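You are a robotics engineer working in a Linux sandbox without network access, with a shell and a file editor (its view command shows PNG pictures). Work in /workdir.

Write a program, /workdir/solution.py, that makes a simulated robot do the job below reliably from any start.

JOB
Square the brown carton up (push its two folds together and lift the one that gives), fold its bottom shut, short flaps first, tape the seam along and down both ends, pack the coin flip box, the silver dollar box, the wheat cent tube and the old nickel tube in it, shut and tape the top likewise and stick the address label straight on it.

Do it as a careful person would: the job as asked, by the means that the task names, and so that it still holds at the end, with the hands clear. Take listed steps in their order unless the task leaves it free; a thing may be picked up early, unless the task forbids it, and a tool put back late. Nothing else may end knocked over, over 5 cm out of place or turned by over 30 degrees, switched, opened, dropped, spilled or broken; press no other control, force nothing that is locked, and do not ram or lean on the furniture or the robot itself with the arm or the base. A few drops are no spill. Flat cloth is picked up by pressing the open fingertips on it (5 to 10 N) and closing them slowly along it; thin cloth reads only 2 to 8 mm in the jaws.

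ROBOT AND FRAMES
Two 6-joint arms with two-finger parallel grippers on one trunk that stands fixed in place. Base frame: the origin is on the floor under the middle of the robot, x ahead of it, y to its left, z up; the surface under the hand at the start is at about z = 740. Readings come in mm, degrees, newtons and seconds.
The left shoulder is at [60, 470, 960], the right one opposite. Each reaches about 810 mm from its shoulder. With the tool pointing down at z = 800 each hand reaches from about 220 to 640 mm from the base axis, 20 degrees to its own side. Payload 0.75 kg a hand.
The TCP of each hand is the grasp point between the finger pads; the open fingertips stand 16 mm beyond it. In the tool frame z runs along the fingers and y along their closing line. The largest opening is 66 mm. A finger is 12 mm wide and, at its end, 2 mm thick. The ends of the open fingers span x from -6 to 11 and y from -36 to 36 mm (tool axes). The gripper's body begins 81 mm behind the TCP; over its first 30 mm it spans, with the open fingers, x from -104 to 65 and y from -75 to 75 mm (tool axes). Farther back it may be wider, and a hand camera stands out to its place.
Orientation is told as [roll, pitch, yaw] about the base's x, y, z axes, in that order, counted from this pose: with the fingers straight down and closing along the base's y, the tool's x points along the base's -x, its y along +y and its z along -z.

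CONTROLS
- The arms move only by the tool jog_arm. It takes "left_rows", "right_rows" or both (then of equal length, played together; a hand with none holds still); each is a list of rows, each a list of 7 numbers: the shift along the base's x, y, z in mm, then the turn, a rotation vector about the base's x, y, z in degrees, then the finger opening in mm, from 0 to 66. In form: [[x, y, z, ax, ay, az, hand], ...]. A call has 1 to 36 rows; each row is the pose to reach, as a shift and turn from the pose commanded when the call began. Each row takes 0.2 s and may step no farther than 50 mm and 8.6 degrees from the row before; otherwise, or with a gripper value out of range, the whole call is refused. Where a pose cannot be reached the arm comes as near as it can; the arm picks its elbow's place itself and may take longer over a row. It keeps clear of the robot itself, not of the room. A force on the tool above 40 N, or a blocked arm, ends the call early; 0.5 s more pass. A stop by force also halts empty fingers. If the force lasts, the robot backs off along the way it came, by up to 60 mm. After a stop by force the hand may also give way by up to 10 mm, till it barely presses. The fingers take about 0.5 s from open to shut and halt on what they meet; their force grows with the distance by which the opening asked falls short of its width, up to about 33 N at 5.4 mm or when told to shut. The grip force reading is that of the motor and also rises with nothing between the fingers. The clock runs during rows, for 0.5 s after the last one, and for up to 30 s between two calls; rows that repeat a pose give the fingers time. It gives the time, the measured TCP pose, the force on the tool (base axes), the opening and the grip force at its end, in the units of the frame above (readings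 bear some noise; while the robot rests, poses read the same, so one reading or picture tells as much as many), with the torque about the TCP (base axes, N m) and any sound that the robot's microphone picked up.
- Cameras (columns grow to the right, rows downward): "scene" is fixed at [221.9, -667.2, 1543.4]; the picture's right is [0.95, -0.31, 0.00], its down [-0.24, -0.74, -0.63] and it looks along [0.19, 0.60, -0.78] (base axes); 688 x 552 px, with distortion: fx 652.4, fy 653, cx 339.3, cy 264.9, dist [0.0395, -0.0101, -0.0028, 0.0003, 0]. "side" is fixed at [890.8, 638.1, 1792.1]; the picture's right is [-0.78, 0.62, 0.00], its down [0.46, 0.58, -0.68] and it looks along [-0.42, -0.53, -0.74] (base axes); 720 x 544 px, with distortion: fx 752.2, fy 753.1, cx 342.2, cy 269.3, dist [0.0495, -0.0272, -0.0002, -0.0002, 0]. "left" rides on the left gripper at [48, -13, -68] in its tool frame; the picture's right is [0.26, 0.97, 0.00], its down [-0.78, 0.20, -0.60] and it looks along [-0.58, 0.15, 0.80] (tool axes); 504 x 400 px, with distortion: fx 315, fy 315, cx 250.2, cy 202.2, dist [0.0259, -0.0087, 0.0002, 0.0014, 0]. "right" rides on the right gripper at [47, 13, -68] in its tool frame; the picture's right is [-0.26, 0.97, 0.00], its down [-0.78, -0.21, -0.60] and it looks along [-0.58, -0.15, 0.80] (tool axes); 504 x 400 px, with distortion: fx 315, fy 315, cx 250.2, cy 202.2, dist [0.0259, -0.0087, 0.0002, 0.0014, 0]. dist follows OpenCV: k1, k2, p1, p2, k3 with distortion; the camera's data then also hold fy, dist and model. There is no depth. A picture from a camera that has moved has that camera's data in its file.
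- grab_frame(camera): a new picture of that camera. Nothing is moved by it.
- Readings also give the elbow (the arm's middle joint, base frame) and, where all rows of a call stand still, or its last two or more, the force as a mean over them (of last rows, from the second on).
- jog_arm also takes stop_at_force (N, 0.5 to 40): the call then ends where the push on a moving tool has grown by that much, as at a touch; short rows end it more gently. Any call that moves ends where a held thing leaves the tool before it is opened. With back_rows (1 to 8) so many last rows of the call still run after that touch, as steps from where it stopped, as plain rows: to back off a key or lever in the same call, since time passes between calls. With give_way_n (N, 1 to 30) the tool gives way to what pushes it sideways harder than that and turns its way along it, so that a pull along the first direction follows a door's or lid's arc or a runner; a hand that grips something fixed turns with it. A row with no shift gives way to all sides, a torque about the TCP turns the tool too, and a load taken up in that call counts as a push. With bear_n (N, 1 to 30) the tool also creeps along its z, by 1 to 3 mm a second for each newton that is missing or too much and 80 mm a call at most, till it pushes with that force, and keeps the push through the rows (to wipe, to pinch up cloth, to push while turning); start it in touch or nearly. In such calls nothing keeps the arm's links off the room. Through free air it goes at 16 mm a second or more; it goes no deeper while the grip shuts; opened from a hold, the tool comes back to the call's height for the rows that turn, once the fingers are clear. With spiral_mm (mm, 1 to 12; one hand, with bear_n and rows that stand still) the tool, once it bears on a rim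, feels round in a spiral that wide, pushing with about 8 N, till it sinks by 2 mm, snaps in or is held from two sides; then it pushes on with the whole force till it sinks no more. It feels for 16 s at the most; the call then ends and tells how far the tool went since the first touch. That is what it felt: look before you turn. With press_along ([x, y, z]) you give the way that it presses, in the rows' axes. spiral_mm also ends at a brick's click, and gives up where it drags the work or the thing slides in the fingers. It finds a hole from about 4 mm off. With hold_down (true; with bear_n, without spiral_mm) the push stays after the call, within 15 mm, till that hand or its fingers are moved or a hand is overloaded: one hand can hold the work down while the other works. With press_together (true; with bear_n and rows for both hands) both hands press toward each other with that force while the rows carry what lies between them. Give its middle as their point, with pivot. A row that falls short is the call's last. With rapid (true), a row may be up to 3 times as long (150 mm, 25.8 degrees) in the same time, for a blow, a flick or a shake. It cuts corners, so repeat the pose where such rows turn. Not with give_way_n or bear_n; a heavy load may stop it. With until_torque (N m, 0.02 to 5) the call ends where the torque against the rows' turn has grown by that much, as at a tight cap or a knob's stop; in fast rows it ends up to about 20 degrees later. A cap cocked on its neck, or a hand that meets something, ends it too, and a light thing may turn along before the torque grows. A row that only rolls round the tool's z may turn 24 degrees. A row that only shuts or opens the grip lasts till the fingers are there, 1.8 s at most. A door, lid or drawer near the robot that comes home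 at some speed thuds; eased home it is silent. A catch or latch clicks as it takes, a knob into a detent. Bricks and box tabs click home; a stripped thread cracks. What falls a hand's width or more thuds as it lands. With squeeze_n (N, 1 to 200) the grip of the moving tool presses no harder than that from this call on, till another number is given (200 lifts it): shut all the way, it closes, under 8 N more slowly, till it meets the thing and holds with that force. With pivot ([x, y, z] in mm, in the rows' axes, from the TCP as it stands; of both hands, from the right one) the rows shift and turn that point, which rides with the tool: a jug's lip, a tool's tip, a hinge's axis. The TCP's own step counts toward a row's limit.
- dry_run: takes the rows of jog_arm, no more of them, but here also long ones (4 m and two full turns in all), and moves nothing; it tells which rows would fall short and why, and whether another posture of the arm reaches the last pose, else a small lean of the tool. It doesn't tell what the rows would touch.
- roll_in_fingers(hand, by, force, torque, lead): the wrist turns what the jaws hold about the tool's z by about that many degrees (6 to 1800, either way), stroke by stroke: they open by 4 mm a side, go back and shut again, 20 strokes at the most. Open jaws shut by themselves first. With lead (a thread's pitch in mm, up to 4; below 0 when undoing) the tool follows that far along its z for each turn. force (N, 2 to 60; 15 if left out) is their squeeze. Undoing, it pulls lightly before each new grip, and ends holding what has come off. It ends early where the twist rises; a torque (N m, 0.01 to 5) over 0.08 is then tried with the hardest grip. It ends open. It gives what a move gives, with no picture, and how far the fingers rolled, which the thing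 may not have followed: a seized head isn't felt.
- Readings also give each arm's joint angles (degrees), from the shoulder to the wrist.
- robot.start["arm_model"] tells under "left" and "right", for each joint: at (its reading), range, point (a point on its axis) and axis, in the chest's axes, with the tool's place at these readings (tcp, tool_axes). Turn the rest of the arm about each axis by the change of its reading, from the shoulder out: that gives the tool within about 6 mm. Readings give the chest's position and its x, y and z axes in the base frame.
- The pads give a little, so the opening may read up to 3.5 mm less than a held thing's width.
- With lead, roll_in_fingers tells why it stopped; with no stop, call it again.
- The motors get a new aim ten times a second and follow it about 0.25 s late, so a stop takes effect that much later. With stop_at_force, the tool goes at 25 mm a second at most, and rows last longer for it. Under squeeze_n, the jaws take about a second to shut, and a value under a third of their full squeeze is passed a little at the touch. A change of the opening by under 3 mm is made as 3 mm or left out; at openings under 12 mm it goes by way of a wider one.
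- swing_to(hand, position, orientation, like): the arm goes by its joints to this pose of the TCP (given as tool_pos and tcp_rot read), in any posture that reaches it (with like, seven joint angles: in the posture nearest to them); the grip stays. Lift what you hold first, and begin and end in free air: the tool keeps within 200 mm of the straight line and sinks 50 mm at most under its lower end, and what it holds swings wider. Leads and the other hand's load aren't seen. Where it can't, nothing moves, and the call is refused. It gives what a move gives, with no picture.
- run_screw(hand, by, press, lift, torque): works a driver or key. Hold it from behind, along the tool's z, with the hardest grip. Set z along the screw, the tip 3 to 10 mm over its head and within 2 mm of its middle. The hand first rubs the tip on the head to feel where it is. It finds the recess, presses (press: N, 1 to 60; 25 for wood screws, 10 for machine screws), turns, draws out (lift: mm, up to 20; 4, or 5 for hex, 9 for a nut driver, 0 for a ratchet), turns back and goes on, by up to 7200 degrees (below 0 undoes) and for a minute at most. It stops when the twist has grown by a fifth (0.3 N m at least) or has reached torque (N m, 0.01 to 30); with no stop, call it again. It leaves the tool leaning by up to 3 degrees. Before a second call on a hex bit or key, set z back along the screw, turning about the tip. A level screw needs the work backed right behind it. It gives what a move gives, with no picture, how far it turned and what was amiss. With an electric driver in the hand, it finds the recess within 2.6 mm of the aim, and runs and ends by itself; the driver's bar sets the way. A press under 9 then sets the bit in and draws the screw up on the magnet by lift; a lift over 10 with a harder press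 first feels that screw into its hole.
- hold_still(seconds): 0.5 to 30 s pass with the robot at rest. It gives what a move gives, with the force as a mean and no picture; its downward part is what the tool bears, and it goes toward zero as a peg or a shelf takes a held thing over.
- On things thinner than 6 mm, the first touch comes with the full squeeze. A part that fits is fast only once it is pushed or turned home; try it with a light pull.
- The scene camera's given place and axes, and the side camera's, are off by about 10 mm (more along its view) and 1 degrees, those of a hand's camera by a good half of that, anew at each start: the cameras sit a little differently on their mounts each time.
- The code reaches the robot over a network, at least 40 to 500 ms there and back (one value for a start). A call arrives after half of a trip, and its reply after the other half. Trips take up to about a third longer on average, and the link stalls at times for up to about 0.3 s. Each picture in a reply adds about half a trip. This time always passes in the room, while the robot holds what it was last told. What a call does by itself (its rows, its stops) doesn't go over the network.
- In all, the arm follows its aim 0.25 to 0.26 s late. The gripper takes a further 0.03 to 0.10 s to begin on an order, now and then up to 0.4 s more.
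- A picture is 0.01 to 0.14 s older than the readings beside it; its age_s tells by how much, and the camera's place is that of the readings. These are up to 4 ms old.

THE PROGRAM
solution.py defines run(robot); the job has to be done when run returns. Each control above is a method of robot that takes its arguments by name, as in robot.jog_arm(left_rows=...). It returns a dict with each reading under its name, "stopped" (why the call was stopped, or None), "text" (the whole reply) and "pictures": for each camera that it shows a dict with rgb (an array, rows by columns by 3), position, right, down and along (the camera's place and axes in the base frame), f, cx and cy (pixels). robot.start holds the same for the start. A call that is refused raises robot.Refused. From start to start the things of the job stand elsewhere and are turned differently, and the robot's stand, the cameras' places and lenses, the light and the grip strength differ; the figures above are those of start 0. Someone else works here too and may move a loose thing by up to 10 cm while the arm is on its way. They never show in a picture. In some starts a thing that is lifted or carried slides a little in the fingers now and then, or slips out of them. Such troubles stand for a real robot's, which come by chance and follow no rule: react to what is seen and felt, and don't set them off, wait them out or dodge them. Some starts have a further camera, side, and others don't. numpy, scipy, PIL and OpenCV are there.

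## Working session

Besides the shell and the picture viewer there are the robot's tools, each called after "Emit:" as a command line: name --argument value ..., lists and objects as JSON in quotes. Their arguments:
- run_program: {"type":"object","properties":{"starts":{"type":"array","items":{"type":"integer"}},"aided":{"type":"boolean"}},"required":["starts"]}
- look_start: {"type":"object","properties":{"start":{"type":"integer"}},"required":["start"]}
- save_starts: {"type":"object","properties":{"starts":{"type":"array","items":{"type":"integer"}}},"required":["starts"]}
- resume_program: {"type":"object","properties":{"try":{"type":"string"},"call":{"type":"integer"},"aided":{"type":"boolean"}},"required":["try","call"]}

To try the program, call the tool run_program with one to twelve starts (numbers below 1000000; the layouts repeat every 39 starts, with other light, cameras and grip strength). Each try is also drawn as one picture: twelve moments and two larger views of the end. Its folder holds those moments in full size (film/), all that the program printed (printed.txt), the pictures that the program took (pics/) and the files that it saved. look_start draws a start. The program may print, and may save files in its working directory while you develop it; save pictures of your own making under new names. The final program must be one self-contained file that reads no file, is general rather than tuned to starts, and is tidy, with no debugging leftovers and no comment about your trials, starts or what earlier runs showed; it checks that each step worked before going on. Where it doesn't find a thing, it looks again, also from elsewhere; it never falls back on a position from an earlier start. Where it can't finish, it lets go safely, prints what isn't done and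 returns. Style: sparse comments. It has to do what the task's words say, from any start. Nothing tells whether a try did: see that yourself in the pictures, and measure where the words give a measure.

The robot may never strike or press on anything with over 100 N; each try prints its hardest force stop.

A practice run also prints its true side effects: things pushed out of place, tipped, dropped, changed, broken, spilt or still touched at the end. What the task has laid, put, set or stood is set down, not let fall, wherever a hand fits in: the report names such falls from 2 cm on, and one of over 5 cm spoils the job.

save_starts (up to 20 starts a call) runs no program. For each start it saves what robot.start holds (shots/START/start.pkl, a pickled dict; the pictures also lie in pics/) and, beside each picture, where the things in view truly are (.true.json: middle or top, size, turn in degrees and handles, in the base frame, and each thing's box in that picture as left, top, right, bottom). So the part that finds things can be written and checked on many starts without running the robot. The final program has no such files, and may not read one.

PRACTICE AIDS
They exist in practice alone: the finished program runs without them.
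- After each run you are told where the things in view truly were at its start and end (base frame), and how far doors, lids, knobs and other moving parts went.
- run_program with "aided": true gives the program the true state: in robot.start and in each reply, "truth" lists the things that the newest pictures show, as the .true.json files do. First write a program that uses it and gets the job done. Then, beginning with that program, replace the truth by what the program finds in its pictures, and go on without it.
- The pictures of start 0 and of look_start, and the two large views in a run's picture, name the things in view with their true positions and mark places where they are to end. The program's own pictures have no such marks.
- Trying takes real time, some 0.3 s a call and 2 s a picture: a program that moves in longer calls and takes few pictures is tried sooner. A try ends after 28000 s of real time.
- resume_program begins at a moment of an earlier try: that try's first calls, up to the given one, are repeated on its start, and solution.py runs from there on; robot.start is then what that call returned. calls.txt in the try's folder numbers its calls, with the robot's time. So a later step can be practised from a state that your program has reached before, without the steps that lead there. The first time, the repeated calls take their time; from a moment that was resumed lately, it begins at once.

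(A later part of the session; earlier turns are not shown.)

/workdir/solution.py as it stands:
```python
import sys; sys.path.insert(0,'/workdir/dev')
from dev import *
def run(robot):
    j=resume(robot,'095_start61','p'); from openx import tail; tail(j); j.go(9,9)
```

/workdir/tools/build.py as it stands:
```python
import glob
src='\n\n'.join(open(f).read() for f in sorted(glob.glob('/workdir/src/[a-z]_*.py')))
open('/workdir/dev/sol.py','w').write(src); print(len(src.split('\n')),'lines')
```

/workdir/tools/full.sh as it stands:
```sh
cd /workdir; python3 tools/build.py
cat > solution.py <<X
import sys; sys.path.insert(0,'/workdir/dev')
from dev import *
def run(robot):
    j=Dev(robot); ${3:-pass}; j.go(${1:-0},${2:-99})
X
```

```bash
cd /workdir; cat dev/dev.py; cat dev/openx.py; sh tools/full.sh 0 1
```

```text
"""development harness: logging, saving and resuming"""
import sys,pickle,os,time,cv2,numpy as np
sys.path.insert(0,'/workdir/dev')
import sol
from sol import *
np.set_printoptions(precision=1,suppress=True,linewidth=170)
OUT=open('out.txt','a',buffering=1)
def say(*a,**k): print(*a,file=OUT,**k)
sol.say=say
def pack(v):
    d=dict(v.__dict__); d['cache']={}; d['rgb']=cv2.imencode('.png',v.rgb)[1]; d['arm']=v.arm and v.arm.name; d['postures']={a.name:x for a,x in v.postures.items()}; return d
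def unpack(d,arms):
    v=View.__new__(View); v.__dict__.update(d); v.rgb=cv2.imdecode(d['rgb'],1); A={a.name:a for a in arms}; v.arm=A.get(d['arm']); v.postures={A[n]:x for n,x in d['postures'].items()}; v.cache={}; return v
class Dev(Job):
    n=0; t=0; truth={}; times={}
    def __init__(s,robot):
        super().__init__(robot); s.truth={}; s.shots=[]; s.cases=[]; s.note(robot.start)
    def note(s,r):
        for t in r.get('truth') or []: s.truth[t['name']]=dict(t,n=s.n)
        s.t=r.get('t',s.t)
    def call(s,control,**k):
        s.n+=1
        t0,t1=time.time(),s.t
        try: r=super().call(control,**k)
        except Exception as e: say(f'#{s.n} EXC',control,e); s.n-=0; raise
        s.note(r); s.reply=r
        s.times[control]=s.times.get(control,0)+vec(1,time.time()-t0,s.t-t1,len(k.get('left_rows') or k.get('right_rows') or ())*.2)
        if 'left_tool_pos' in r: s.last={k:v for k,v in r.items() if k not in('pictures','truth')}
        for a in s.arms:
            if norm(vec(*r.get(a.name+'_contact_force',[0])))>29 and control!='grab_frame': say(f'#{s.n} F{a.name[0]}%.0f'%norm(vec(*r[a.name+'_contact_force'])),end=' ')
        if r.get('stopped'): say(f'#{s.n} STOP',r['stopped'][:150])
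        x=[l for l in r.get('text','').split('\n') if l and not l.startswith(('left_','right_','t:','chest','left joints','right joints','stopped','stops so far','heard'))]
        if x and control!='grab_frame': say(f'#{s.n} TEXT',*[l[:200] for l in x])
        if s.watch and control!='grab_frame': s.peek(*[a for a in s.arms if a.name+'_rows' in k])
        return r
    def check(s,reply,arms):
        with open('rests.pkl','ab') as f:
            for a in arms: pickle.dump(dict(n=s.n,arm=a.name,goal=a.goal,sense=a.sense,push=a.push,sent=a.sent,read=a.read,offset=a.offset,held=len(a.held),rows=reply.get('heard'),err=a.pose[0]-a.way.p),f)
        super().check(reply,arms)
    def move(s,arm,*ways,**k):
        super().move(arm,*ways,**k)
        if k.get('turn')==3 and len(arm.held) and ways[-1].push[:2].any() and len(ways)<12: say('  at left wall err',(arm.pose[0]-arm.way.p)@about(2,s.box.azimuth),s.n)
    watch=()
    def peek(s,*arms):
        n=s.n; T={}
        for c in s.watch:
            r=s.call('grab_frame',camera=c); T.update({t['name']:t for t in r.get('truth') or []})
            cv2.imwrite(f'w_{n:04d}_{c}.jpg',r['pictures'][c]['rgb'][...,::-1])
        c=T.get('brown carton')
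        say(f'#{n}',*[f"{a.name[0]} {a.pose[0]} w{a.opening:.1f} F{vec(*s.last[a.name+'_contact_force'])}" for a in arms],c and (c['centre'],c['yaw'],c['tilt']),' '.join(''.join(w[0] for w in k.split()[2:-1])+'%.0f'%t['now'] for k,t in T.items() if k.endswith(('flap','wall'))))
    def picture(s,name):
        v=super().picture(name); v.n=s.n; v.truth=s.reply.get('truth'); s.shots.append(pack(v)); return v
    def state(s): return {k:v for k,v in s.__dict__.items() if k not in('robot','shots','reply','views') and not callable(v)}
    def fresh(s,views): return {t['name']:t for v in views for t in v.truth or []}
    def recognise(s,name,views,reach=None):
        t0=time.time(); seek=s.seek; got=[]; s.seek=lambda *a:got.append(seek(*a)) or got[0]
        try: ok=super().recognise(name,views,reach)
        finally: del s.seek
        f=got[0]; tr=true_pose(name,s.fresh(views)); e=''
        if tr is not None: e=f.pose[:len(tr)]-tr; e[2]=wrap(e[2],90 if 'dollar' in name else 180 if name in GOODS or name=='board' else 360)
        s.cases.append(('thing',name,[v.n for v in views],f,tr))
        say(f'#{s.n} {name}',f.pose,'m%.0f'%f.match,'err',e,'' if ok else 'MISSED'); return ok
    def see_box(s,expected,arms=None,**k):
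        n=s.n
        try: V=super().see_box(expected,arms,**k)
        except Failed: say(f'#{s.n} box MISSED',sol.LAST.pose,'m%.0f'%sol.LAST.match,s.truth.get('brown carton')); raise
        finally: s.cases.append(('box',expected,[v['n'] for v in s.shots if v['n']>n],k))
        say(f'#{s.n} box',s.box.pose,'m%.0f'%sol.LAST.match,box_error(s.box,s.fresh(V))); return V
    def see_roll(s):
        n=s.n
        try: super().see_roll()
        finally: say(f'#{s.n} roll',s.quarters,s.box.pose,'m%.0f'%sol.LAST.match,box_error(s.box,{k:t for k,t in s.truth.items() if t['n']>n}))
    def see_carton(s,**k):
        n=s.n; near=s.sleeve
        try: return super().see_carton(**k)
        finally:
            s.cases.append(('sleeve',near,[v['n'] for v in s.shots if v['n']>n])); T={k:t for k,t in s.truth.items() if t['n']>n}
            say(f'#{s.n} sleeve',s.sleeve,'true m%.0f'%sol.LAST.match,*[(T[k]['centre'],T[k]['yaw'],T[k]['tilt']) for k in T if k=='brown carton'],*[T[k]['now'] for k in T if k.endswith('wall')])
    def go(s,first=0,last=99):
        try:
            for i,(_,step) in enumerate(s.steps()):
                if first<=i<=last:
                    t0=time.time(); step(); s.save(str(i)); say(f'== {i} {step.__name__} done, real {time.time()-t0:.0f}')
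        except Exception:
            import traceback; say(traceback.format_exc()[-700:])
        finally: s.dump(); say('doubts',s.doubts,'times',{k:np.round(v).tolist() for k,v in s.times.items()})
    def save(s,name):
        pickle.dump(s.state(),open(f'st_{name}.pkl','wb')); say('SAVED',name,'call',s.n,'t',s.t,end=' ') 
    def grip(s,arm,width,**k):
        r=super().grip(arm,width,**k)
        if width==0 and r>6: say(f'  grip {arm.name[0]} {r:.1f} {s.last[arm.name+"_finger_force"]}N',end=' ')
        return r
    def see_gun(s):
        f=super().see_gun(); t=s.truth.get('red tape gun'); say('   true gun tilt',t and (t['tilt'],s.n-t['n'])); return f
    def dump(s): pickle.dump((s.state(),s.shots),open('log.pkl','wb'))
def load(run):
    st,shots=pickle.load(open(run+'/log.pkl','rb')); j=Dev.__new__(Dev); j.__dict__.update(st)
    views=[unpack(d,j.arms) for d in shots]
    for v in views: j.corrected(v)
    return j,views
class Fake:
    """stands in for the robot: goes where it is told"""
    Refused=RuntimeError
    def __init__(s,n): s.start=pickle.load(open(f'/workdir/shots/{n}/start.pkl','rb'))
def resume(robot,run,name):
    j=Dev.__new__(Dev); j.__dict__.update(pickle.load(open(f'/workdir/runs/{run}/st_{name}.pkl','rb'))); j.robot=robot; j.shots=[]; j.cases=[]; j.note(robot.start); j.reply=robot.start
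    for a in j.arms: a.take(robot.start); a.__dict__.setdefault('trim',np.zeros(6)); a.__dict__.setdefault('idle',True); a.__dict__.setdefault('in_step',True)
    return j
def true_flat(j):
    T={k:t for k,t in j.truth.items() if t['n']==j.n}
    if 'brown carton' in T: t=T['brown carton']; return vec(*t['centre'][:2],t['yaw'])
    t=T['brown carton back wall']; c=np.array(t['centre']); a=unit(level(np.array(t['pivot'])-c)); return vec(*(c-150*a)[:2],azimuth_of(a))

_search=sol.search
def search_(*a,**k): sol.LAST=_search(*a,**k); return sol.LAST
sol.search=search_
def true_pose(name,T):
    def tr(n,d=0,dyaw=0,key='centre'):
        if n in T: t=T[n]; return vec(*(np.reshape(t[key],-1)+d*heading(t['yaw']+dyaw))[:2],t['yaw']+dyaw)
    if name in GOODS: return np.r_[tr(name,0,90*('tube' in name)),T[name]['foot_top_z'][0]] if name in T else None
    return {'carton':lambda:tr('brown carton',75),'gun':lambda:tr('red tape gun',key='handles'),'feeder':lambda:tr('address label',0,90),'board':lambda:tr('goods board'),'leaflet':lambda:tr('carton leaflet',-95,90)}.get(name,lambda:None)()
def box_error(b,T):
    o={}
    for k,t in T.items():
        if k.endswith(('bottom' if b.height>UPRIGHT else 'top')+' flap'):
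            n=min(('left','right','near','far'),key=lambda n:norm(getattr(b,n).hinge-t['pivot'])); f=getattr(b,n); d=f.hinge-t['pivot']
            o[n]=f"{n[0]}{t['now']:.0f}({d@b.along:.0f},{d@b.across:.0f},{d[2]:.0f})"
    return 'true '+' '.join(o[n] for n in('left','right','near','far') if n in o)
from dev import *
def watch_opening(j,cam='side'):
    mb=j.move_both
    def move_both(runs,**k):
        n=len(list(runs.values())[0])
        if len(runs)==2 and n==8: mb(runs,**k); j.armed=True; pickle.dump({k:v for k,v in j.state().items()},open('st_p.pkl','wb')); say('SAVED p',j.n); return
        if len(runs)<2 or not getattr(j,'armed',0): return mb(runs,**k)
        def mid(a,b): return Way((a.p+b.p)/2,turned(.5*turn_of(b.R@a.R.T))@a.R,b.width,(wrench(a.push)+wrench(b.push))/2)
        for i in range(n):
            mb({a:w[i:i+1] for a,w in runs.items()},**dict(k,rest=k.get('rest',1) if i==n-1 else 0))
            r=j.call('grab_frame',camera=cam); cv2.imwrite(f'w_{j.n:04d}.jpg',r['pictures'][cam]['rgb'][...,::-1])
            T={t['name']:t for t in r['truth']}; c=T.get('brown carton'); w=T.get('brown carton left wall') or T.get('brown carton back wall')
            s=''
            if c and w:
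                sh=w['now'] if 'left' in w['name'] else 180-w['now']
                a=heading(c['yaw']); t=heading(c['yaw']+90); ray=lambda x:a*cos(x)+Z*sin(x); M=np.stack([a,t,Z],1)
                lf=vec(*c['centre'])-110*ray(-c['tilt']); cr=vec(*c['centre'])+110*ray(-c['tilt']); rf=cr+150*ray(sh-c['tilt'])
                s=f"yaw {c['yaw']} tilt {c['tilt']} shear {sh} crease {cr} Ltip-fold {(j.left.tip-lf)@M} Rtip-fold {(j.right.tip-rf)@M}"
            say(j.n,i,s,'eL',(j.left.pose[0]-j.left.way.p)@about(2,j.places['carton'][2]))
    j.move_both=move_both
    def stop(*a,**k): raise KeyError('enough')
    j.see_carton=stop
def tail(j):
    watch_opening(j); j.armed=True
    az=j.places['carton'][2]; lean=j.squaring(j.places['carton'])[0]; a=heading(az)
    crease=j.right.way.p+j.right.way.R@TIP-150*(a*cos(88)+Z*sin(88)); lf=j.left.way.p+j.left.way.R@TIP-220*(a-(a*cos(-54)+Z*sin(-54)))
    runs=opening_ways(lf,crease,az,lean)
    Job.move_both(j,{arm:run[14:18] for arm,run in zip(j.arms,runs)},step=12)
    j.move_both({arm:run[17:] for arm,run in zip(j.arms,runs)},step=12)
2337 lines
```

Emit:
run_program --starts '[61,48,80,81,86,49]' --aided true

```text
start 61: the program ran to its end; ended at 287 s after 99 calls; force stops 0; side effects: none; picture: runs/098_start61/film.png
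truly, at the start (base frame, mm): brown carton middle [432.0, -71.0, 742.0], turned -91.0 degrees; coin flip box middle [382.0, 231.0, 768.0], turned -88.0 degrees; brown carton inside top [390.0, -70.0, 818.0], turned -91.0 degrees; silver dollar box middle [290.0, 229.0, 761.0], turned -88.0 degrees; wheat cent tube middle [334.0, 374.0, 762.0], turned -88.0 degrees; old nickel tube middle [336.0, 314.0, 762.0], turned -88.0 degrees; address label middle [572.0, 190.0, 815.0], turned -110.0 degrees; goods board middle [336.0, 292.0, 744.0], turned -88.0 degrees; brown carton left bottom flap middle [350.0, -34.0, 748.0], turned to 0.0 degrees (shut 90.0, open 0.0); brown carton front bottom flap middle [346.0, -69.0, 742.0], turned to 0.1 degrees (shut 90.0, open 0.0); label feeder middle [597.0, 181.0, 777.0], turned -110.0 degrees; brown carton left wall middle [433.0, -36.0, 748.0], turned to 2.0 degrees (shut 90.0, open 0.0); brown carton back bottom flap middle [343.0, -219.0, 751.0], turned to 0.0 degrees (shut 90.0, open 0.0); brown carton back wall middle [429.0, -221.0, 751.0], turned to 178.0 degrees (shut 90.0, open 0.0); brown carton left top flap middle [515.0, -38.0, 748.0], turned to 0.0 degrees (shut 90.0, open 0.0); brown carton front top flap middle [518.0, -73.0, 742.0], turned to 0.1 degrees (shut 90.0, open 0.0)
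truly, at the end (base frame, mm): brown carton middle [520.0, -134.0, 864.0], turned 126.0 degrees; coin flip box middle [382.0, 231.0, 768.0], turned -88.0 degrees; brown carton inside top [458.0, -179.0, 906.0], turned 126.0 degrees; silver dollar box middle [290.0, 229.0, 761.0], turned -88.0 degrees; wheat cent tube middle [334.0, 374.0, 762.0], turned -88.0 degrees; old nickel tube middle [336.0, 314.0, 762.0], turned -88.0 degrees; address label middle [572.0, 190.0, 815.0], turned -110.0 degrees; brown carton back bottom flap middle [382.0, -202.0, 950.0], turned to 0.0 degrees (shut 90.0, open 0.0); brown carton right bottom flap middle [386.0, -77.0, 946.0], turned to 0.0 degrees (shut 90.0, open 0.0); brown carton back wall middle [382.0, -202.0, 864.0], turned to 100.2 degrees (shut 90.0, open 0.0); brown carton front bottom flap middle [520.0, -134.0, 950.0], turned to 0.1 degrees (shut 90.0, open 0.0); brown carton left bottom flap middle [517.0, -259.0, 946.0], turned to 0.0 degrees (shut 90.0, open 0.0); brown carton right wall middle [386.0, -77.0, 864.0], turned to 79.8 degrees (shut 90.0, open 0.0); brown carton left wall middle [517.0, -259.0, 864.0], turned to 79.8 degrees (shut 90.0, open 0.0); brown carton back top flap middle [382.0, -202.0, 778.0], turned to 0.0 degrees (shut 90.0, open 0.0); brown carton right top flap middle [386.0, -77.0, 782.0], turned to -0.0 degrees (shut 90.0, open 0.0)
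truly, parts that move: brown carton left bottom flap turns from 90 (shut) to 0 (open) degrees: 0 at the start, 0 to 0 on the way, 0 at the end; brown carton front bottom flap turns from 90 (shut) to 0 (open) degrees: 0.1 at the start, 0.1 to 0.1 on the way, 0.1 at the end; brown carton left wall turns from 90 (shut) to 0 (open) degrees: 2 at the start, 2 to 135 on the way, 79.8 at the end; brown carton back bottom flap turns from 90 (shut) to 0 (open) degrees: 0 at the start, -1.7 to 3.3 on the way, 0 at the end; brown carton back wall turns from 90 (shut) to 0 (open) degrees: 178 at the start, 45 to 178 on the way, 100.2 at the end; brown carton left top flap turns from 90 (shut) to 0 (open) degrees: 0 at the start, 0 to 0 on the way, 0 at the end; brown carton front top flap turns from 90 (shut) to 0 (open) degrees: 0.1 at the start, 0.1 to 0.2 on the way, 0.2 at the end; brown carton back top flap turns from 90 (shut) to 0 (open) degrees: 0 at the start, 0 to 0 on the way, 0 at the end

start 48: the program ran to its end; ended at 218 s after 87 calls; force stops 0; side effects: none; picture: runs/098_start48/film.png
truly, at the start (base frame, mm): brown carton middle [420.0, -157.0, 742.0], turned -93.0 degrees; coin flip box middle [422.0, 107.0, 768.0], turned 2.0 degrees; brown carton inside top [378.0, -155.0, 818.0], turned -93.0 degrees; silver dollar box middle [425.0, 15.0, 761.0], turned 2.0 degrees; wheat cent tube middle [279.0, 59.0, 762.0], turned 2.0 degrees; old nickel tube middle [339.0, 61.0, 762.0], turned 2.0 degrees; address label middle [566.0, 143.0, 815.0], turned -105.0 degrees; brown carton left bottom flap middle [339.0, -118.0, 748.0], turned to 0.0 degrees (shut 90.0, open 0.0); brown carton front bottom flap middle [334.0, -153.0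, 742.0], turned to 0.0 degrees (shut 90.0, open 0.0); brown carton left wall middle [421.0, -122.0, 748.0], turned to 2.0 degrees (shut 90.0, open 0.0); brown carton back wall middle [413.0, -307.0, 751.0], turned to 178.0 degrees (shut 90.0, open 0.0); brown carton back bottom flap middle [327.0, -303.0, 751.0], turned to 0.0 degrees (shut 90.0, open 0.0); brown carton left top flap middle [504.0, -126.0, 748.0], turned to 0.0 degrees (shut 90.0, open 0.0); brown carton front top flap middle [506.0, -161.0, 742.0], turned to 0.0 degrees (shut 90.0, open 0.0); brown carton right bottom flap middle [329.0, -338.0, 744.0], turned to -0.0 degrees (shut 90.0, open 0.0); brown carton back top flap middle [499.0, -311.0, 751.0], turned to 0.0 degrees (shut 90.0, open 0.0)
truly, at the end (base frame, mm): brown carton middle [506.0, -147.0, 864.0], turned 121.0 degrees; coin flip box middle [422.0, 107.0, 768.0], turned 2.0 degrees; brown carton inside top [440.0, -187.0, 906.0], turned 121.0 degrees; silver dollar box middle [427.0, 42.0, 761.0], turned -1.0 degrees; wheat cent tube middle [279.0, 59.0, 762.0], turned 2.0 degrees; old nickel tube middle [339.0, 61.0, 762.0], turned 2.0 degrees; address label middle [566.0, 143.0, 815.0], turned -105.0 degrees; brown carton back bottom flap middle [365.0, -209.0, 950.0], turned to 0.2 degrees (shut 90.0, open 0.0); brown carton right bottom flap middle [377.0, -82.0, 946.0], turned to -0.0 degrees (shut 90.0, open 0.0); brown carton back wall middle [365.0, -209.0, 864.0], turned to 97.9 degrees (shut 90.0, open 0.0); brown carton front bottom flap middle [505.0, -147.0, 950.0], turned to 0.5 degrees (shut 90.0, open 0.0); brown carton left bottom flap middle [493.0, -273.0, 946.0], turned to 1.4 degrees (shut 90.0, open 0.0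); brown carton right wall middle [377.0, -83.0, 864.0], turned to 82.1 degrees (shut 90.0, open 0.0); brown carton left wall middle [493.0, -274.0, 864.0], turned to 82.1 degrees (shut 90.0, open 0.0); brown carton back top flap middle [365.0, -209.0, 778.0], turned to 0.0 degrees (shut 90.0, open 0.0); brown carton right top flap middle [377.0, -82.0, 782.0], turned to -0.0 degrees (shut 90.0, open 0.0)
truly, parts that move: brown carton left bottom flap turns from 90 (shut) to 0 (open) degrees: 0 at the start, 0 to 2.6 on the way, 1.4 at the end; brown carton front bottom flap turns from 90 (shut) to 0 (open) degrees: 0 at the start, 0 to 0.5 on the way, 0.5 at the end; brown carton left wall turns from 90 (shut) to 0 (open) degrees: 2 at the start, 2 to 135 on the way, 82.1 at the end; brown carton back wall turns from 90 (shut) to 0 (open) degrees: 178 at the start, 45 to 178 on the way, 97.9 at the end; brown carton back bottom flap turns from 90 (shut) to 0 (open) degrees: 0 at the start, -1.7 to 2.2 on the way, 0.2 at the end; brown carton left top flap turns from 90 (shut) to 0 (open) degrees: 0 at the start, 0 to 0 on the way, 0 at the end; brown carton front top flap turns from 90 (shut) to 0 (open) degrees: 0 at the start, 0 to 0.1 on the way, 0.1 at the end; brown carton right bottom flap turns from 90 (shut) to 0 (open) degrees: -0 at the start, -0 to -0 on the way, -0 at the end

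start 80: the program ran to its end; ended at 247 s after 99 calls; force stops 0; side effects: none; picture: runs/098_start80/film.png
truly, at the start (base frame, mm): brown carton middle [433.0, -208.0, 742.0], turned -92.0 degrees; coin flip box middle [340.0, 139.0, 768.0], turned 93.0 degrees; brown carton inside top [391.0, -207.0, 818.0], turned -92.0 degrees; silver dollar box middle [431.0, 145.0, 761.0], turned 93.0 degrees; wheat cent tube middle [391.0, -2.0, 762.0], turned 93.0 degrees; old nickel tube middle [388.0, 58.0, 762.0], turned 93.0 degrees; address label middle [543.0, 27.0, 815.0], turned -75.0 degrees; goods board middle [387.0, 80.0, 744.0], turned 93.0 degrees; brown carton left bottom flap middle [352.0, -171.0, 748.0], turned to 0.0 degrees (shut 90.0, open 0.0); brown carton front bottom flap middle [347.0, -206.0, 742.0], turned to 0.0 degrees (shut 90.0, open 0.0); brown carton left wall middle [434.0, -173.0, 748.0], turned to 2.0 degrees (shut 90.0, open 0.0); brown carton back bottom flap middle [343.0, -356.0, 751.0], turned to 0.0 degrees (shut 90.0, open 0.0); brown carton back wall middle [430.0, -358.0, 751.0], turned to 178.0 degrees (shut 90.0, open 0.0); label feeder middle [569.0, 34.0, 777.0], turned -75.0 degrees; brown carton right bottom flap middle [346.0, -391.0, 744.0], turned to -0.0 degrees (shut 90.0, open 0.0); brown carton left top flap middle [517.0, -175.0, 748.0], turned to 0.0 degrees (shut 90.0, open 0.0)
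truly, at the end (base frame, mm): brown carton middle [520.0, -154.0, 864.0], turned 126.0 degrees; coin flip box middle [340.0, 140.0, 768.0], turned 93.0 degrees; brown carton inside top [458.0, -200.0, 906.0], turned 126.0 degrees; silver dollar box middle [431.0, 145.0, 761.0], turned 93.0 degrees; wheat cent tube middle [391.0, 19.0, 762.0], turned 94.0 degrees; old nickel tube middle [388.0, 58.0, 762.0], turned 93.0 degrees; address label middle [543.0, 27.0, 815.0], turned -75.0 degrees; brown carton back bottom flap middle [385.0, -229.0, 950.0], turned to -0.1 degrees (shut 90.0, open 0.0); brown carton right bottom flap middle [386.0, -102.0, 946.0], turned to 0.0 degrees (shut 90.0, open 0.0); brown carton back wall middle [385.0, -229.0, 864.0], turned to 97.5 degrees (shut 90.0, open 0.0); brown carton front bottom flap middle [520.0, -154.0, 950.0], turned to 0.1 degrees (shut 90.0, open 0.0); brown carton left bottom flap middle [518.0, -282.0, 946.0], turned to 0.0 degrees (shut 90.0, open 0.0); brown carton right wall middle [386.0, -102.0, 864.0], turned to 82.5 degrees (shut 90.0, open 0.0); brown carton left wall middle [518.0, -282.0, 864.0], turned to 82.5 degrees (shut 90.0, open 0.0); brown carton back top flap middle [385.0, -229.0, 778.0], turned to -0.5 degrees (shut 90.0, open 0.0); brown carton right top flap middle [386.0, -102.0, 782.0], turned to -0.0 degrees (shut 90.0, open 0.0)
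truly, parts that move: brown carton left bottom flap turns from 90 (shut) to 0 (open) degrees: 0 at the start, 0 to 0 on the way, 0 at the end; brown carton front bottom flap turns from 90 (shut) to 0 (open) degrees: 0 at the start, 0 to 0.1 on the way, 0.1 at the end; brown carton left wall turns from 90 (shut) to 0 (open) degrees: 2 at the start, 2 to 135 on the way, 82.5 at the end; brown carton back bottom flap turns from 90 (shut) to 0 (open) degrees: 0 at the start, -1.8 to 1.3 on the way, -0.1 at the end; brown carton back wall turns from 90 (shut) to 0 (open) degrees: 178 at the start, 45 to 178 on the way, 97.5 at the end; brown carton right bottom flap turns from 90 (shut) to 0 (open) degrees: -0 at the start, -0 to -0 on the way, 0 at the end; brown carton left top flap turns from 90 (shut) to 0 (open) degrees: 0 at the start, 0 to 0 on the way, 0 at the end; brown carton front top flap turns from 90 (shut) to 0 (open) degrees: 0 at the start, 0 to 0 on the way, 0 at the end

start 81: the program ran to its end; ended at 237 s after 99 calls; force stops 0; side effects: none; picture: runs/098_start81/film.png
truly, at the start (base frame, mm): brown carton middle [476.0, -214.0, 742.0], turned -110.0 degrees; coin flip box middle [319.0, 148.0, 768.0], turned 86.0 degrees; brown carton inside top [437.0, -200.0, 818.0], turned -110.0 degrees; silver dollar box middle [411.0, 141.0, 761.0], turned 86.0 degrees; wheat cent tube middle [352.0, 1.0, 762.0], turned 86.0 degrees; old nickel tube middle [356.0, 61.0, 762.0], turned 86.0 degrees; address label middle [517.0, 36.0, 815.0], turned -78.0 degrees; goods board middle [359.0, 83.0, 744.0], turned 86.0 degrees; brown carton back bottom flap middle [345.0, -326.0, 751.0], turned to 0.0 degrees (shut 90.0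, open 0.0); brown carton back wall middle [426.0, -355.0, 751.0], turned to 178.0 degrees (shut 90.0, open 0.0); brown carton right bottom flap middle [336.0, -360.0, 744.0], turned to -0.0 degrees (shut 90.0, open 0.0); brown carton front bottom flap middle [395.0, -185.0, 742.0], turned to 0.0 degrees (shut 90.0, open 0.0); label feeder middle [543.0, 41.0, 777.0], turned -78.0 degrees; brown carton left bottom flap middle [411.0, -153.0, 748.0], turned to 0.0 degrees (shut 90.0, open 0.0); brown carton right wall middle [414.0, -388.0, 744.0], turned to 2.0 degrees (shut 90.0, open 0.0); brown carton left wall middle [488.0, -181.0, 748.0], turned to 2.0 degrees (shut 90.0, open 0.0)
truly, at the end (base frame, mm): brown carton middle [503.0, -160.0, 864.0], turned 127.0 degrees; coin flip box middle [319.0, 148.0, 768.0], turned 86.0 degrees; brown carton inside top [442.0, -207.0, 906.0], turned 127.0 degrees; silver dollar box middle [411.0, 141.0, 761.0], turned 86.0 degrees; wheat cent tube middle [352.0, 1.0, 762.0], turned 86.0 degrees; old nickel tube middle [356.0, 61.0, 762.0], turned 86.0 degrees; address label middle [517.0, 36.0, 815.0], turned -78.0 degrees; brown carton back bottom flap middle [368.0, -233.0, 950.0], turned to -0.1 degrees (shut 90.0, open 0.0); brown carton right bottom flap middle [369.0, -107.0, 946.0], turned to 0.0 degrees (shut 90.0, open 0.0); brown carton back wall middle [368.0, -233.0, 864.0], turned to 99.0 degrees (shut 90.0, open 0.0); brown carton front bottom flap middle [503.0, -160.0, 950.0], turned to 0.1 degrees (shut 90.0, open 0.0); brown carton left bottom flap middle [502.0, -285.0, 946.0], turned to 1.4 degrees (shut 90.0, open 0.0); brown carton right wall middle [368.0, -107.0, 864.0], turned to 81.0 degrees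 (shut 90.0, open 0.0); brown carton left wall middle [503.0, -286.0, 864.0], turned to 81.0 degrees (shut 90.0, open 0.0); brown carton back top flap middle [368.0, -233.0, 778.0], turned to -0.4 degrees (shut 90.0, open 0.0); brown carton right top flap middle [369.0, -107.0, 782.0], turned to -0.0 degrees (shut 90.0, open 0.0)
truly, parts that move: brown carton back bottom flap turns from 90 (shut) to 0 (open) degrees: 0 at the start, -1.7 to 1.4 on the way, -0.1 at the end; brown carton back wall turns from 90 (shut) to 0 (open) degrees: 178 at the start, 45 to 178 on the way, 99 at the end; brown carton right bottom flap turns from 90 (shut) to 0 (open) degrees: -0 at the start, -0 to -0 on the way, 0 at the end; brown carton front bottom flap turns from 90 (shut) to 0 (open) degrees: 0 at the start, 0 to 0.1 on the way, 0.1 at the end; brown carton left bottom flap turns from 90 (shut) to 0 (open) degrees: 0 at the start, 0 to 2.6 on the way, 1.4 at the end; brown carton right wall turns from 90 (shut) to 0 (open) degrees: 2 at the start, 2 to 135 on the way, 81 at the end; brown carton left wall turns from 90 (shut) to 0 (open) degrees: 2 at the start, 2 to 135 on the way, 81 at the end; brown carton back top flap turns from 90 (shut) to 0 (open) degrees: 0 at the start, -0.4 to 0 on the way, -0.4 at the end

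start 86: the program ran to its end; ended at 307 s after 111 calls; force stops 0; side effects: none; picture: runs/098_start86/film.png
truly, at the start (base frame, mm): brown carton middle [461.0, -106.0, 742.0], turned -85.0 degrees; coin flip box middle [324.0, 237.0, 768.0], turned 81.0 degrees; brown carton inside top [419.0, -110.0, 818.0], turned -85.0 degrees; silver dollar box middle [415.0, 222.0, 761.0], turned 81.0 degrees; wheat cent tube middle [344.0, 88.0, 762.0], turned 81.0 degrees; old nickel tube middle [354.0, 147.0, 762.0], turned 81.0 degrees; address label middle [526.0, 208.0, 815.0], turned -99.0 degrees; brown carton left bottom flap middle [375.0, -79.0, 748.0], turned to 0.0 degrees (shut 90.0, open 0.0); brown carton front bottom flap middle [375.0, -114.0, 742.0], turned to 0.0 degrees (shut 90.0, open 0.0); brown carton left wall middle [457.0, -71.0, 748.0], turned to 2.0 degrees (shut 90.0, open 0.0); brown carton back bottom flap middle [389.0, -263.0, 751.0], turned to 0.0 degrees (shut 90.0, open 0.0); brown carton left top flap middle [539.0, -63.0, 748.0], turned to 0.0 degrees (shut 90.0, open 0.0); brown carton back wall middle [475.0, -255.0, 751.0], turned to 178.0 degrees (shut 90.0, open 0.0); brown carton front top flap middle [547.0, -98.0, 742.0], turned to 0.0 degrees (shut 90.0, open 0.0); brown carton right bottom flap middle [396.0, -298.0, 744.0], turned to -0.0 degrees (shut 90.0, open 0.0); brown carton right wall middle [478.0, -290.0, 744.0], turned to 2.0 degrees (shut 90.0, open 0.0)
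truly, at the end (base frame, mm): brown carton middle [500.0, -121.0, 864.0], turned 128.0 degrees; coin flip box middle [324.0, 237.0, 768.0], turned 81.0 degrees; brown carton inside top [439.0, -168.0, 906.0], turned 128.0 degrees; silver dollar box middle [415.0, 222.0, 761.0], turned 81.0 degrees; wheat cent tube middle [344.0, 88.0, 762.0], turned 81.0 degrees; old nickel tube middle [354.0, 147.0, 762.0], turned 81.0 degrees; address label middle [526.0, 208.0, 815.0], turned -99.0 degrees; brown carton back bottom flap middle [366.0, -196.0, 950.0], turned to 0.2 degrees (shut 90.0, open 0.0); brown carton right bottom flap middle [365.0, -70.0, 946.0], turned to 0.0 degrees (shut 90.0, open 0.0); brown carton back wall middle [366.0, -196.0, 864.0], turned to 98.6 degrees (shut 90.0, open 0.0); brown carton front bottom flap middle [499.0, -121.0, 950.0], turned to 0.1 degrees (shut 90.0, open 0.0); brown carton left bottom flap middle [501.0, -248.0, 946.0], turned to 0.0 degrees (shut 90.0, open 0.0); brown carton right wall middle [364.0, -70.0, 864.0], turned to 81.4 degrees (shut 90.0, open 0.0); brown carton left wall middle [501.0, -248.0, 864.0], turned to 81.4 degrees (shut 90.0, open 0.0); brown carton back top flap middle [366.0, -196.0, 778.0], turned to 0.1 degrees (shut 90.0, open 0.0); brown carton right top flap middle [365.0, -70.0, 782.0], turned to -0.0 degrees (shut 90.0, open 0.0)
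truly, parts that move: brown carton left bottom flap turns from 90 (shut) to 0 (open) degrees: 0 at the start, 0 to 0 on the way, 0 at the end; brown carton front bottom flap turns from 90 (shut) to 0 (open) degrees: 0 at the start, 0 to 0.1 on the way, 0.1 at the end; brown carton left wall turns from 90 (shut) to 0 (open) degrees: 2 at the start, 2 to 135 on the way, 81.4 at the end; brown carton back bottom flap turns from 90 (shut) to 0 (open) degrees: 0 at the start, -1.6 to 1.6 on the way, 0.2 at the end; brown carton left top flap turns from 90 (shut) to 0 (open) degrees: 0 at the start, 0 to 0 on the way, 0 at the end; brown carton back wall turns from 90 (shut) to 0 (open) degrees: 178 at the start, 45 to 178 on the way, 98.6 at the end; brown carton front top flap turns from 90 (shut) to 0 (open) degrees: 0 at the start, 0 to 0.1 on the way, 0.1 at the end; brown carton right bottom flap turns from 90 (shut) to 0 (open) degrees: -0 at the start, -0 to -0 on the way, 0 at the end

start 49: the program ran to its end; ended at 237 s after 99 calls; force stops 0; side effects: none; picture: runs/098_start49/film.png
truly, at the start (base frame, mm): brown carton middle [476.0, -90.0, 742.0], turned -88.0 degrees; coin flip box middle [400.0, 181.0, 768.0], turned -78.0 degrees; brown carton inside top [434.0, -91.0, 818.0], turned -88.0 degrees; silver dollar box middle [310.0, 162.0, 761.0], turned -78.0 degrees; wheat cent tube middle [326.0, 313.0, 762.0], turned -78.0 degrees; old nickel tube middle [339.0, 254.0, 762.0], turned -78.0 degrees; address label middle [519.0, 215.0, 815.0], turned -104.0 degrees; label feeder middle [544.0, 208.0, 777.0], turned -104.0 degrees; goods board middle [343.0, 232.0, 744.0], turned -78.0 degrees; brown carton left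 bottom flap middle [393.0, -57.0, 748.0], turned to 0.0 degrees (shut 90.0, open 0.0); brown carton front bottom flap middle [390.0, -93.0, 742.0], turned to 0.0 degrees (shut 90.0, open 0.0); brown carton left wall middle [475.0, -55.0, 748.0], turned to 2.0 degrees (shut 90.0, open 0.0); brown carton back bottom flap middle [395.0, -242.0, 751.0], turned to 0.0 degrees (shut 90.0, open 0.0); brown carton left top flap middle [557.0, -52.0, 748.0], turned to 0.0 degrees (shut 90.0, open 0.0); brown carton right bottom flap middle [400.0, -277.0, 744.0], turned to -0.0 degrees (shut 90.0, open 0.0); brown carton back wall middle [481.0, -240.0, 751.0], turned to 178.0 degrees (shut 90.0, open 0.0)
truly, at the end (base frame, mm): brown carton middle [497.0, -124.0, 864.0], turned 126.0 degrees; coin flip box middle [400.0, 181.0, 768.0], turned -78.0 degrees; brown carton inside top [435.0, -169.0, 906.0], turned 126.0 degrees; silver dollar box middle [310.0, 162.0, 761.0], turned -78.0 degrees; wheat cent tube middle [326.0, 313.0, 762.0], turned -78.0 degrees; old nickel tube middle [339.0, 254.0, 762.0], turned -78.0 degrees; address label middle [519.0, 215.0, 815.0], turned -104.0 degrees; brown carton back bottom flap middle [362.0, -198.0, 950.0], turned to 0.2 degrees (shut 90.0, open 0.0); brown carton right bottom flap middle [365.0, -70.0, 946.0], turned to 0.0 degrees (shut 90.0, open 0.0); brown carton back wall middle [362.0, -198.0, 864.0], turned to 97.1 degrees (shut 90.0, open 0.0); brown carton front bottom flap middle [497.0, -125.0, 950.0], turned to 0.1 degrees (shut 90.0, open 0.0); brown carton left bottom flap middle [494.0, -253.0, 946.0], turned to 0.0 degrees (shut 90.0, open 0.0); brown carton right wall middle [365.0, -70.0, 864.0], turned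 to 82.9 degrees (shut 90.0, open 0.0); brown carton left wall middle [494.0, -253.0, 864.0], turned to 82.9 degrees (shut 90.0, open 0.0); brown carton back top flap middle [362.0, -199.0, 778.0], turned to -0.6 degrees (shut 90.0, open 0.0); brown carton right top flap middle [365.0, -70.0, 782.0], turned to -0.0 degrees (shut 90.0, open 0.0)
truly, parts that move: brown carton left bottom flap turns from 90 (shut) to 0 (open) degrees: 0 at the start, 0 to 0 on the way, 0 at the end; brown carton front bottom flap turns from 90 (shut) to 0 (open) degrees: 0 at the start, 0 to 0.1 on the way, 0.1 at the end; brown carton left wall turns from 90 (shut) to 0 (open) degrees: 2 at the start, 2 to 135 on the way, 82.9 at the end; brown carton back bottom flap turns from 90 (shut) to 0 (open) degrees: 0 at the start, -1.8 to 4.5 on the way, 0.2 at the end; brown carton left top flap turns from 90 (shut) to 0 (open) degrees: 0 at the start, 0 to 0 on the way, 0 at the end; brown carton right bottom flap turns from 90 (shut) to 0 (open) degrees: -0 at the start, -0 to -0 on the way, 0 at the end; brown carton back wall turns from 90 (shut) to 0 (open) degrees: 178 at the start, 45 to 178 on the way, 97.1 at the end; brown carton right wall turns from 90 (shut) to 0 (open) degrees: 2 at the start, 2 to 135 on the way, 82.9 at the end
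```

```bash
cd /workdir; for d in runs/098_*; do echo "-- $d"; grep -E "buckle|sleeve|TROUBLE|STOP|box|==" $d/out.txt | grep -v -E "flip box|dollar box" | tr -s ' ' | cut -c1-180; done
```

```text
-- runs/098_start48
SAVED 0 call 48 t 89.4 == 0 survey done, real 290
 buckle [30. 18. 42.] 4 real 4.1 opened [ -3.5 -86.9 122.9] [ 0.3 -0.8 0.3]
#70 sleeve [ 434. -154.2 -88. 81.6] true m17 ([435.0, -156.0, 742.0], -89.0, 0) 81.9 98.1 81.9
#87 box [ 430.5 -177.2 120.8 97.2 -0.7 -3.1 -1.2 -1.5] m23 true l-0(1,-3,0) r1(5,-4,0) n0(3,-2,0) f0(3,-6,0)
SAVED 1 call 87 t 217.3 == 1 square_up done, real 157
-- runs/098_start49
SAVED 0 call 48 t 86.2 == 0 survey done, real 288
 buckle [ 0. 18. -42.] 4 real 3.2 opened [ 3.3 -87.4 124.8] [2.7 0.6 1.4]
#82 sleeve [ 392.8 -115.1 -88.3 83.7] true m14 ([391.0, -116.0, 742.0], -89.0, 0) 82.4 97.6 82.4
#99 box [ 432.3 -159.3 125.5 96.5 -0.8 -1.3 0.3 -4. ] m19 true l0(-2,3,0) r0(2,4,0) n0(-1,5,0) f0(0,1,0)
SAVED 1 call 99 t 237.0 == 1 square_up done, real 200
-- runs/098_start61
SAVED 0 call 48 t 112.0 == 0 survey done, real 311
 buckle [ -0. 18. -42.] 4 real 3.6 opened [ 0.7 -86.2 123.4] [-0.4 0.9 -0.1]
#82 sleeve [401.6 -26.6 -88.9 78.3] true m20 ([402.0, -29.0, 742.0], -89.0, 0) 78.9 101.1 78.9
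#99 box [ 453.3 -168.5 126.4 99.1 -2.9 2. -1.5 -1.2] m20 true l0(-4,-0,0) r0(1,2,0) n0(-3,3,0) f0(-0,-0,0)
SAVED 1 call 99 t 284.2 == 1 square_up done, real 200
-- runs/098_start80
SAVED 0 call 48 t 88.4 == 0 survey done, real 316
 buckle [15. 18. 42.] 4 real 3.2 opened [ -1.8 -86.3 123.8] [-1.8 -3.3 1.2]
#82 sleeve [ 400.6 -167.4 -90.3 83.6] true m20 ([405.0, -170.0, 742.0], -90.0, 0) 82.5 97.5 82.5
#99 box [ 445.9 -191.9 126.1 97.1 -1.7 -1.7 1.1 -4.1] m24 true l0(2,-5,0) r0(5,-5,0) n-0(3,-3,0) f0(4,-8,0)
SAVED 1 call 99 t 245.9 == 1 square_up done, real 164
-- runs/098_start81
SAVED 0 call 48 t 85.1 == 0 survey done, real 321
 buckle [ 45. 18. -165.] 4 real 3.7 opened [-28.2 -82.2 123.1] [1.3 0.9 0.8]
#82 sleeve [ 405.9 -176.3 -108.7 81.3] true m19 ([406.0, -179.0, 742.0], -109.0, 0) 99.0 81.0 81.0
#99 box [ 424.9 -185.7 126.7 89.4 0.1 -0.1 1.9 -3.2] m16 true l0(14,-2,0) r1(17,-3,0) n-0(3,-1,0) f0(27,-3,0)
SAVED 1 call 99 t 236.3 == 1 square_up done, real 156
-- runs/098_start86
SAVED 0 call 48 t 107.1 == 0 survey done, real 331
 buckle [15. 18. 42.] 4 real 3.0 opened [ 7.2 -85.3 125.5] [1.6 0.2 2.3]
#94 sleeve [456.1 -73.4 -88.6 81.7] true m17 ([458.0, -75.0, 742.0], -88.0, 0) 81.4 98.6 81.4
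#111 box [ 429.5 -160.8 126.9 97.5 -2.6 -1.6 0.7 -4.3] m19 true l0(-1,-3,0) r0(3,-5,0) n0(-0,-2,0) f0(1,-6,0)
SAVED 1 call 111 t 304.8 == 1 square_up done, real 211
```

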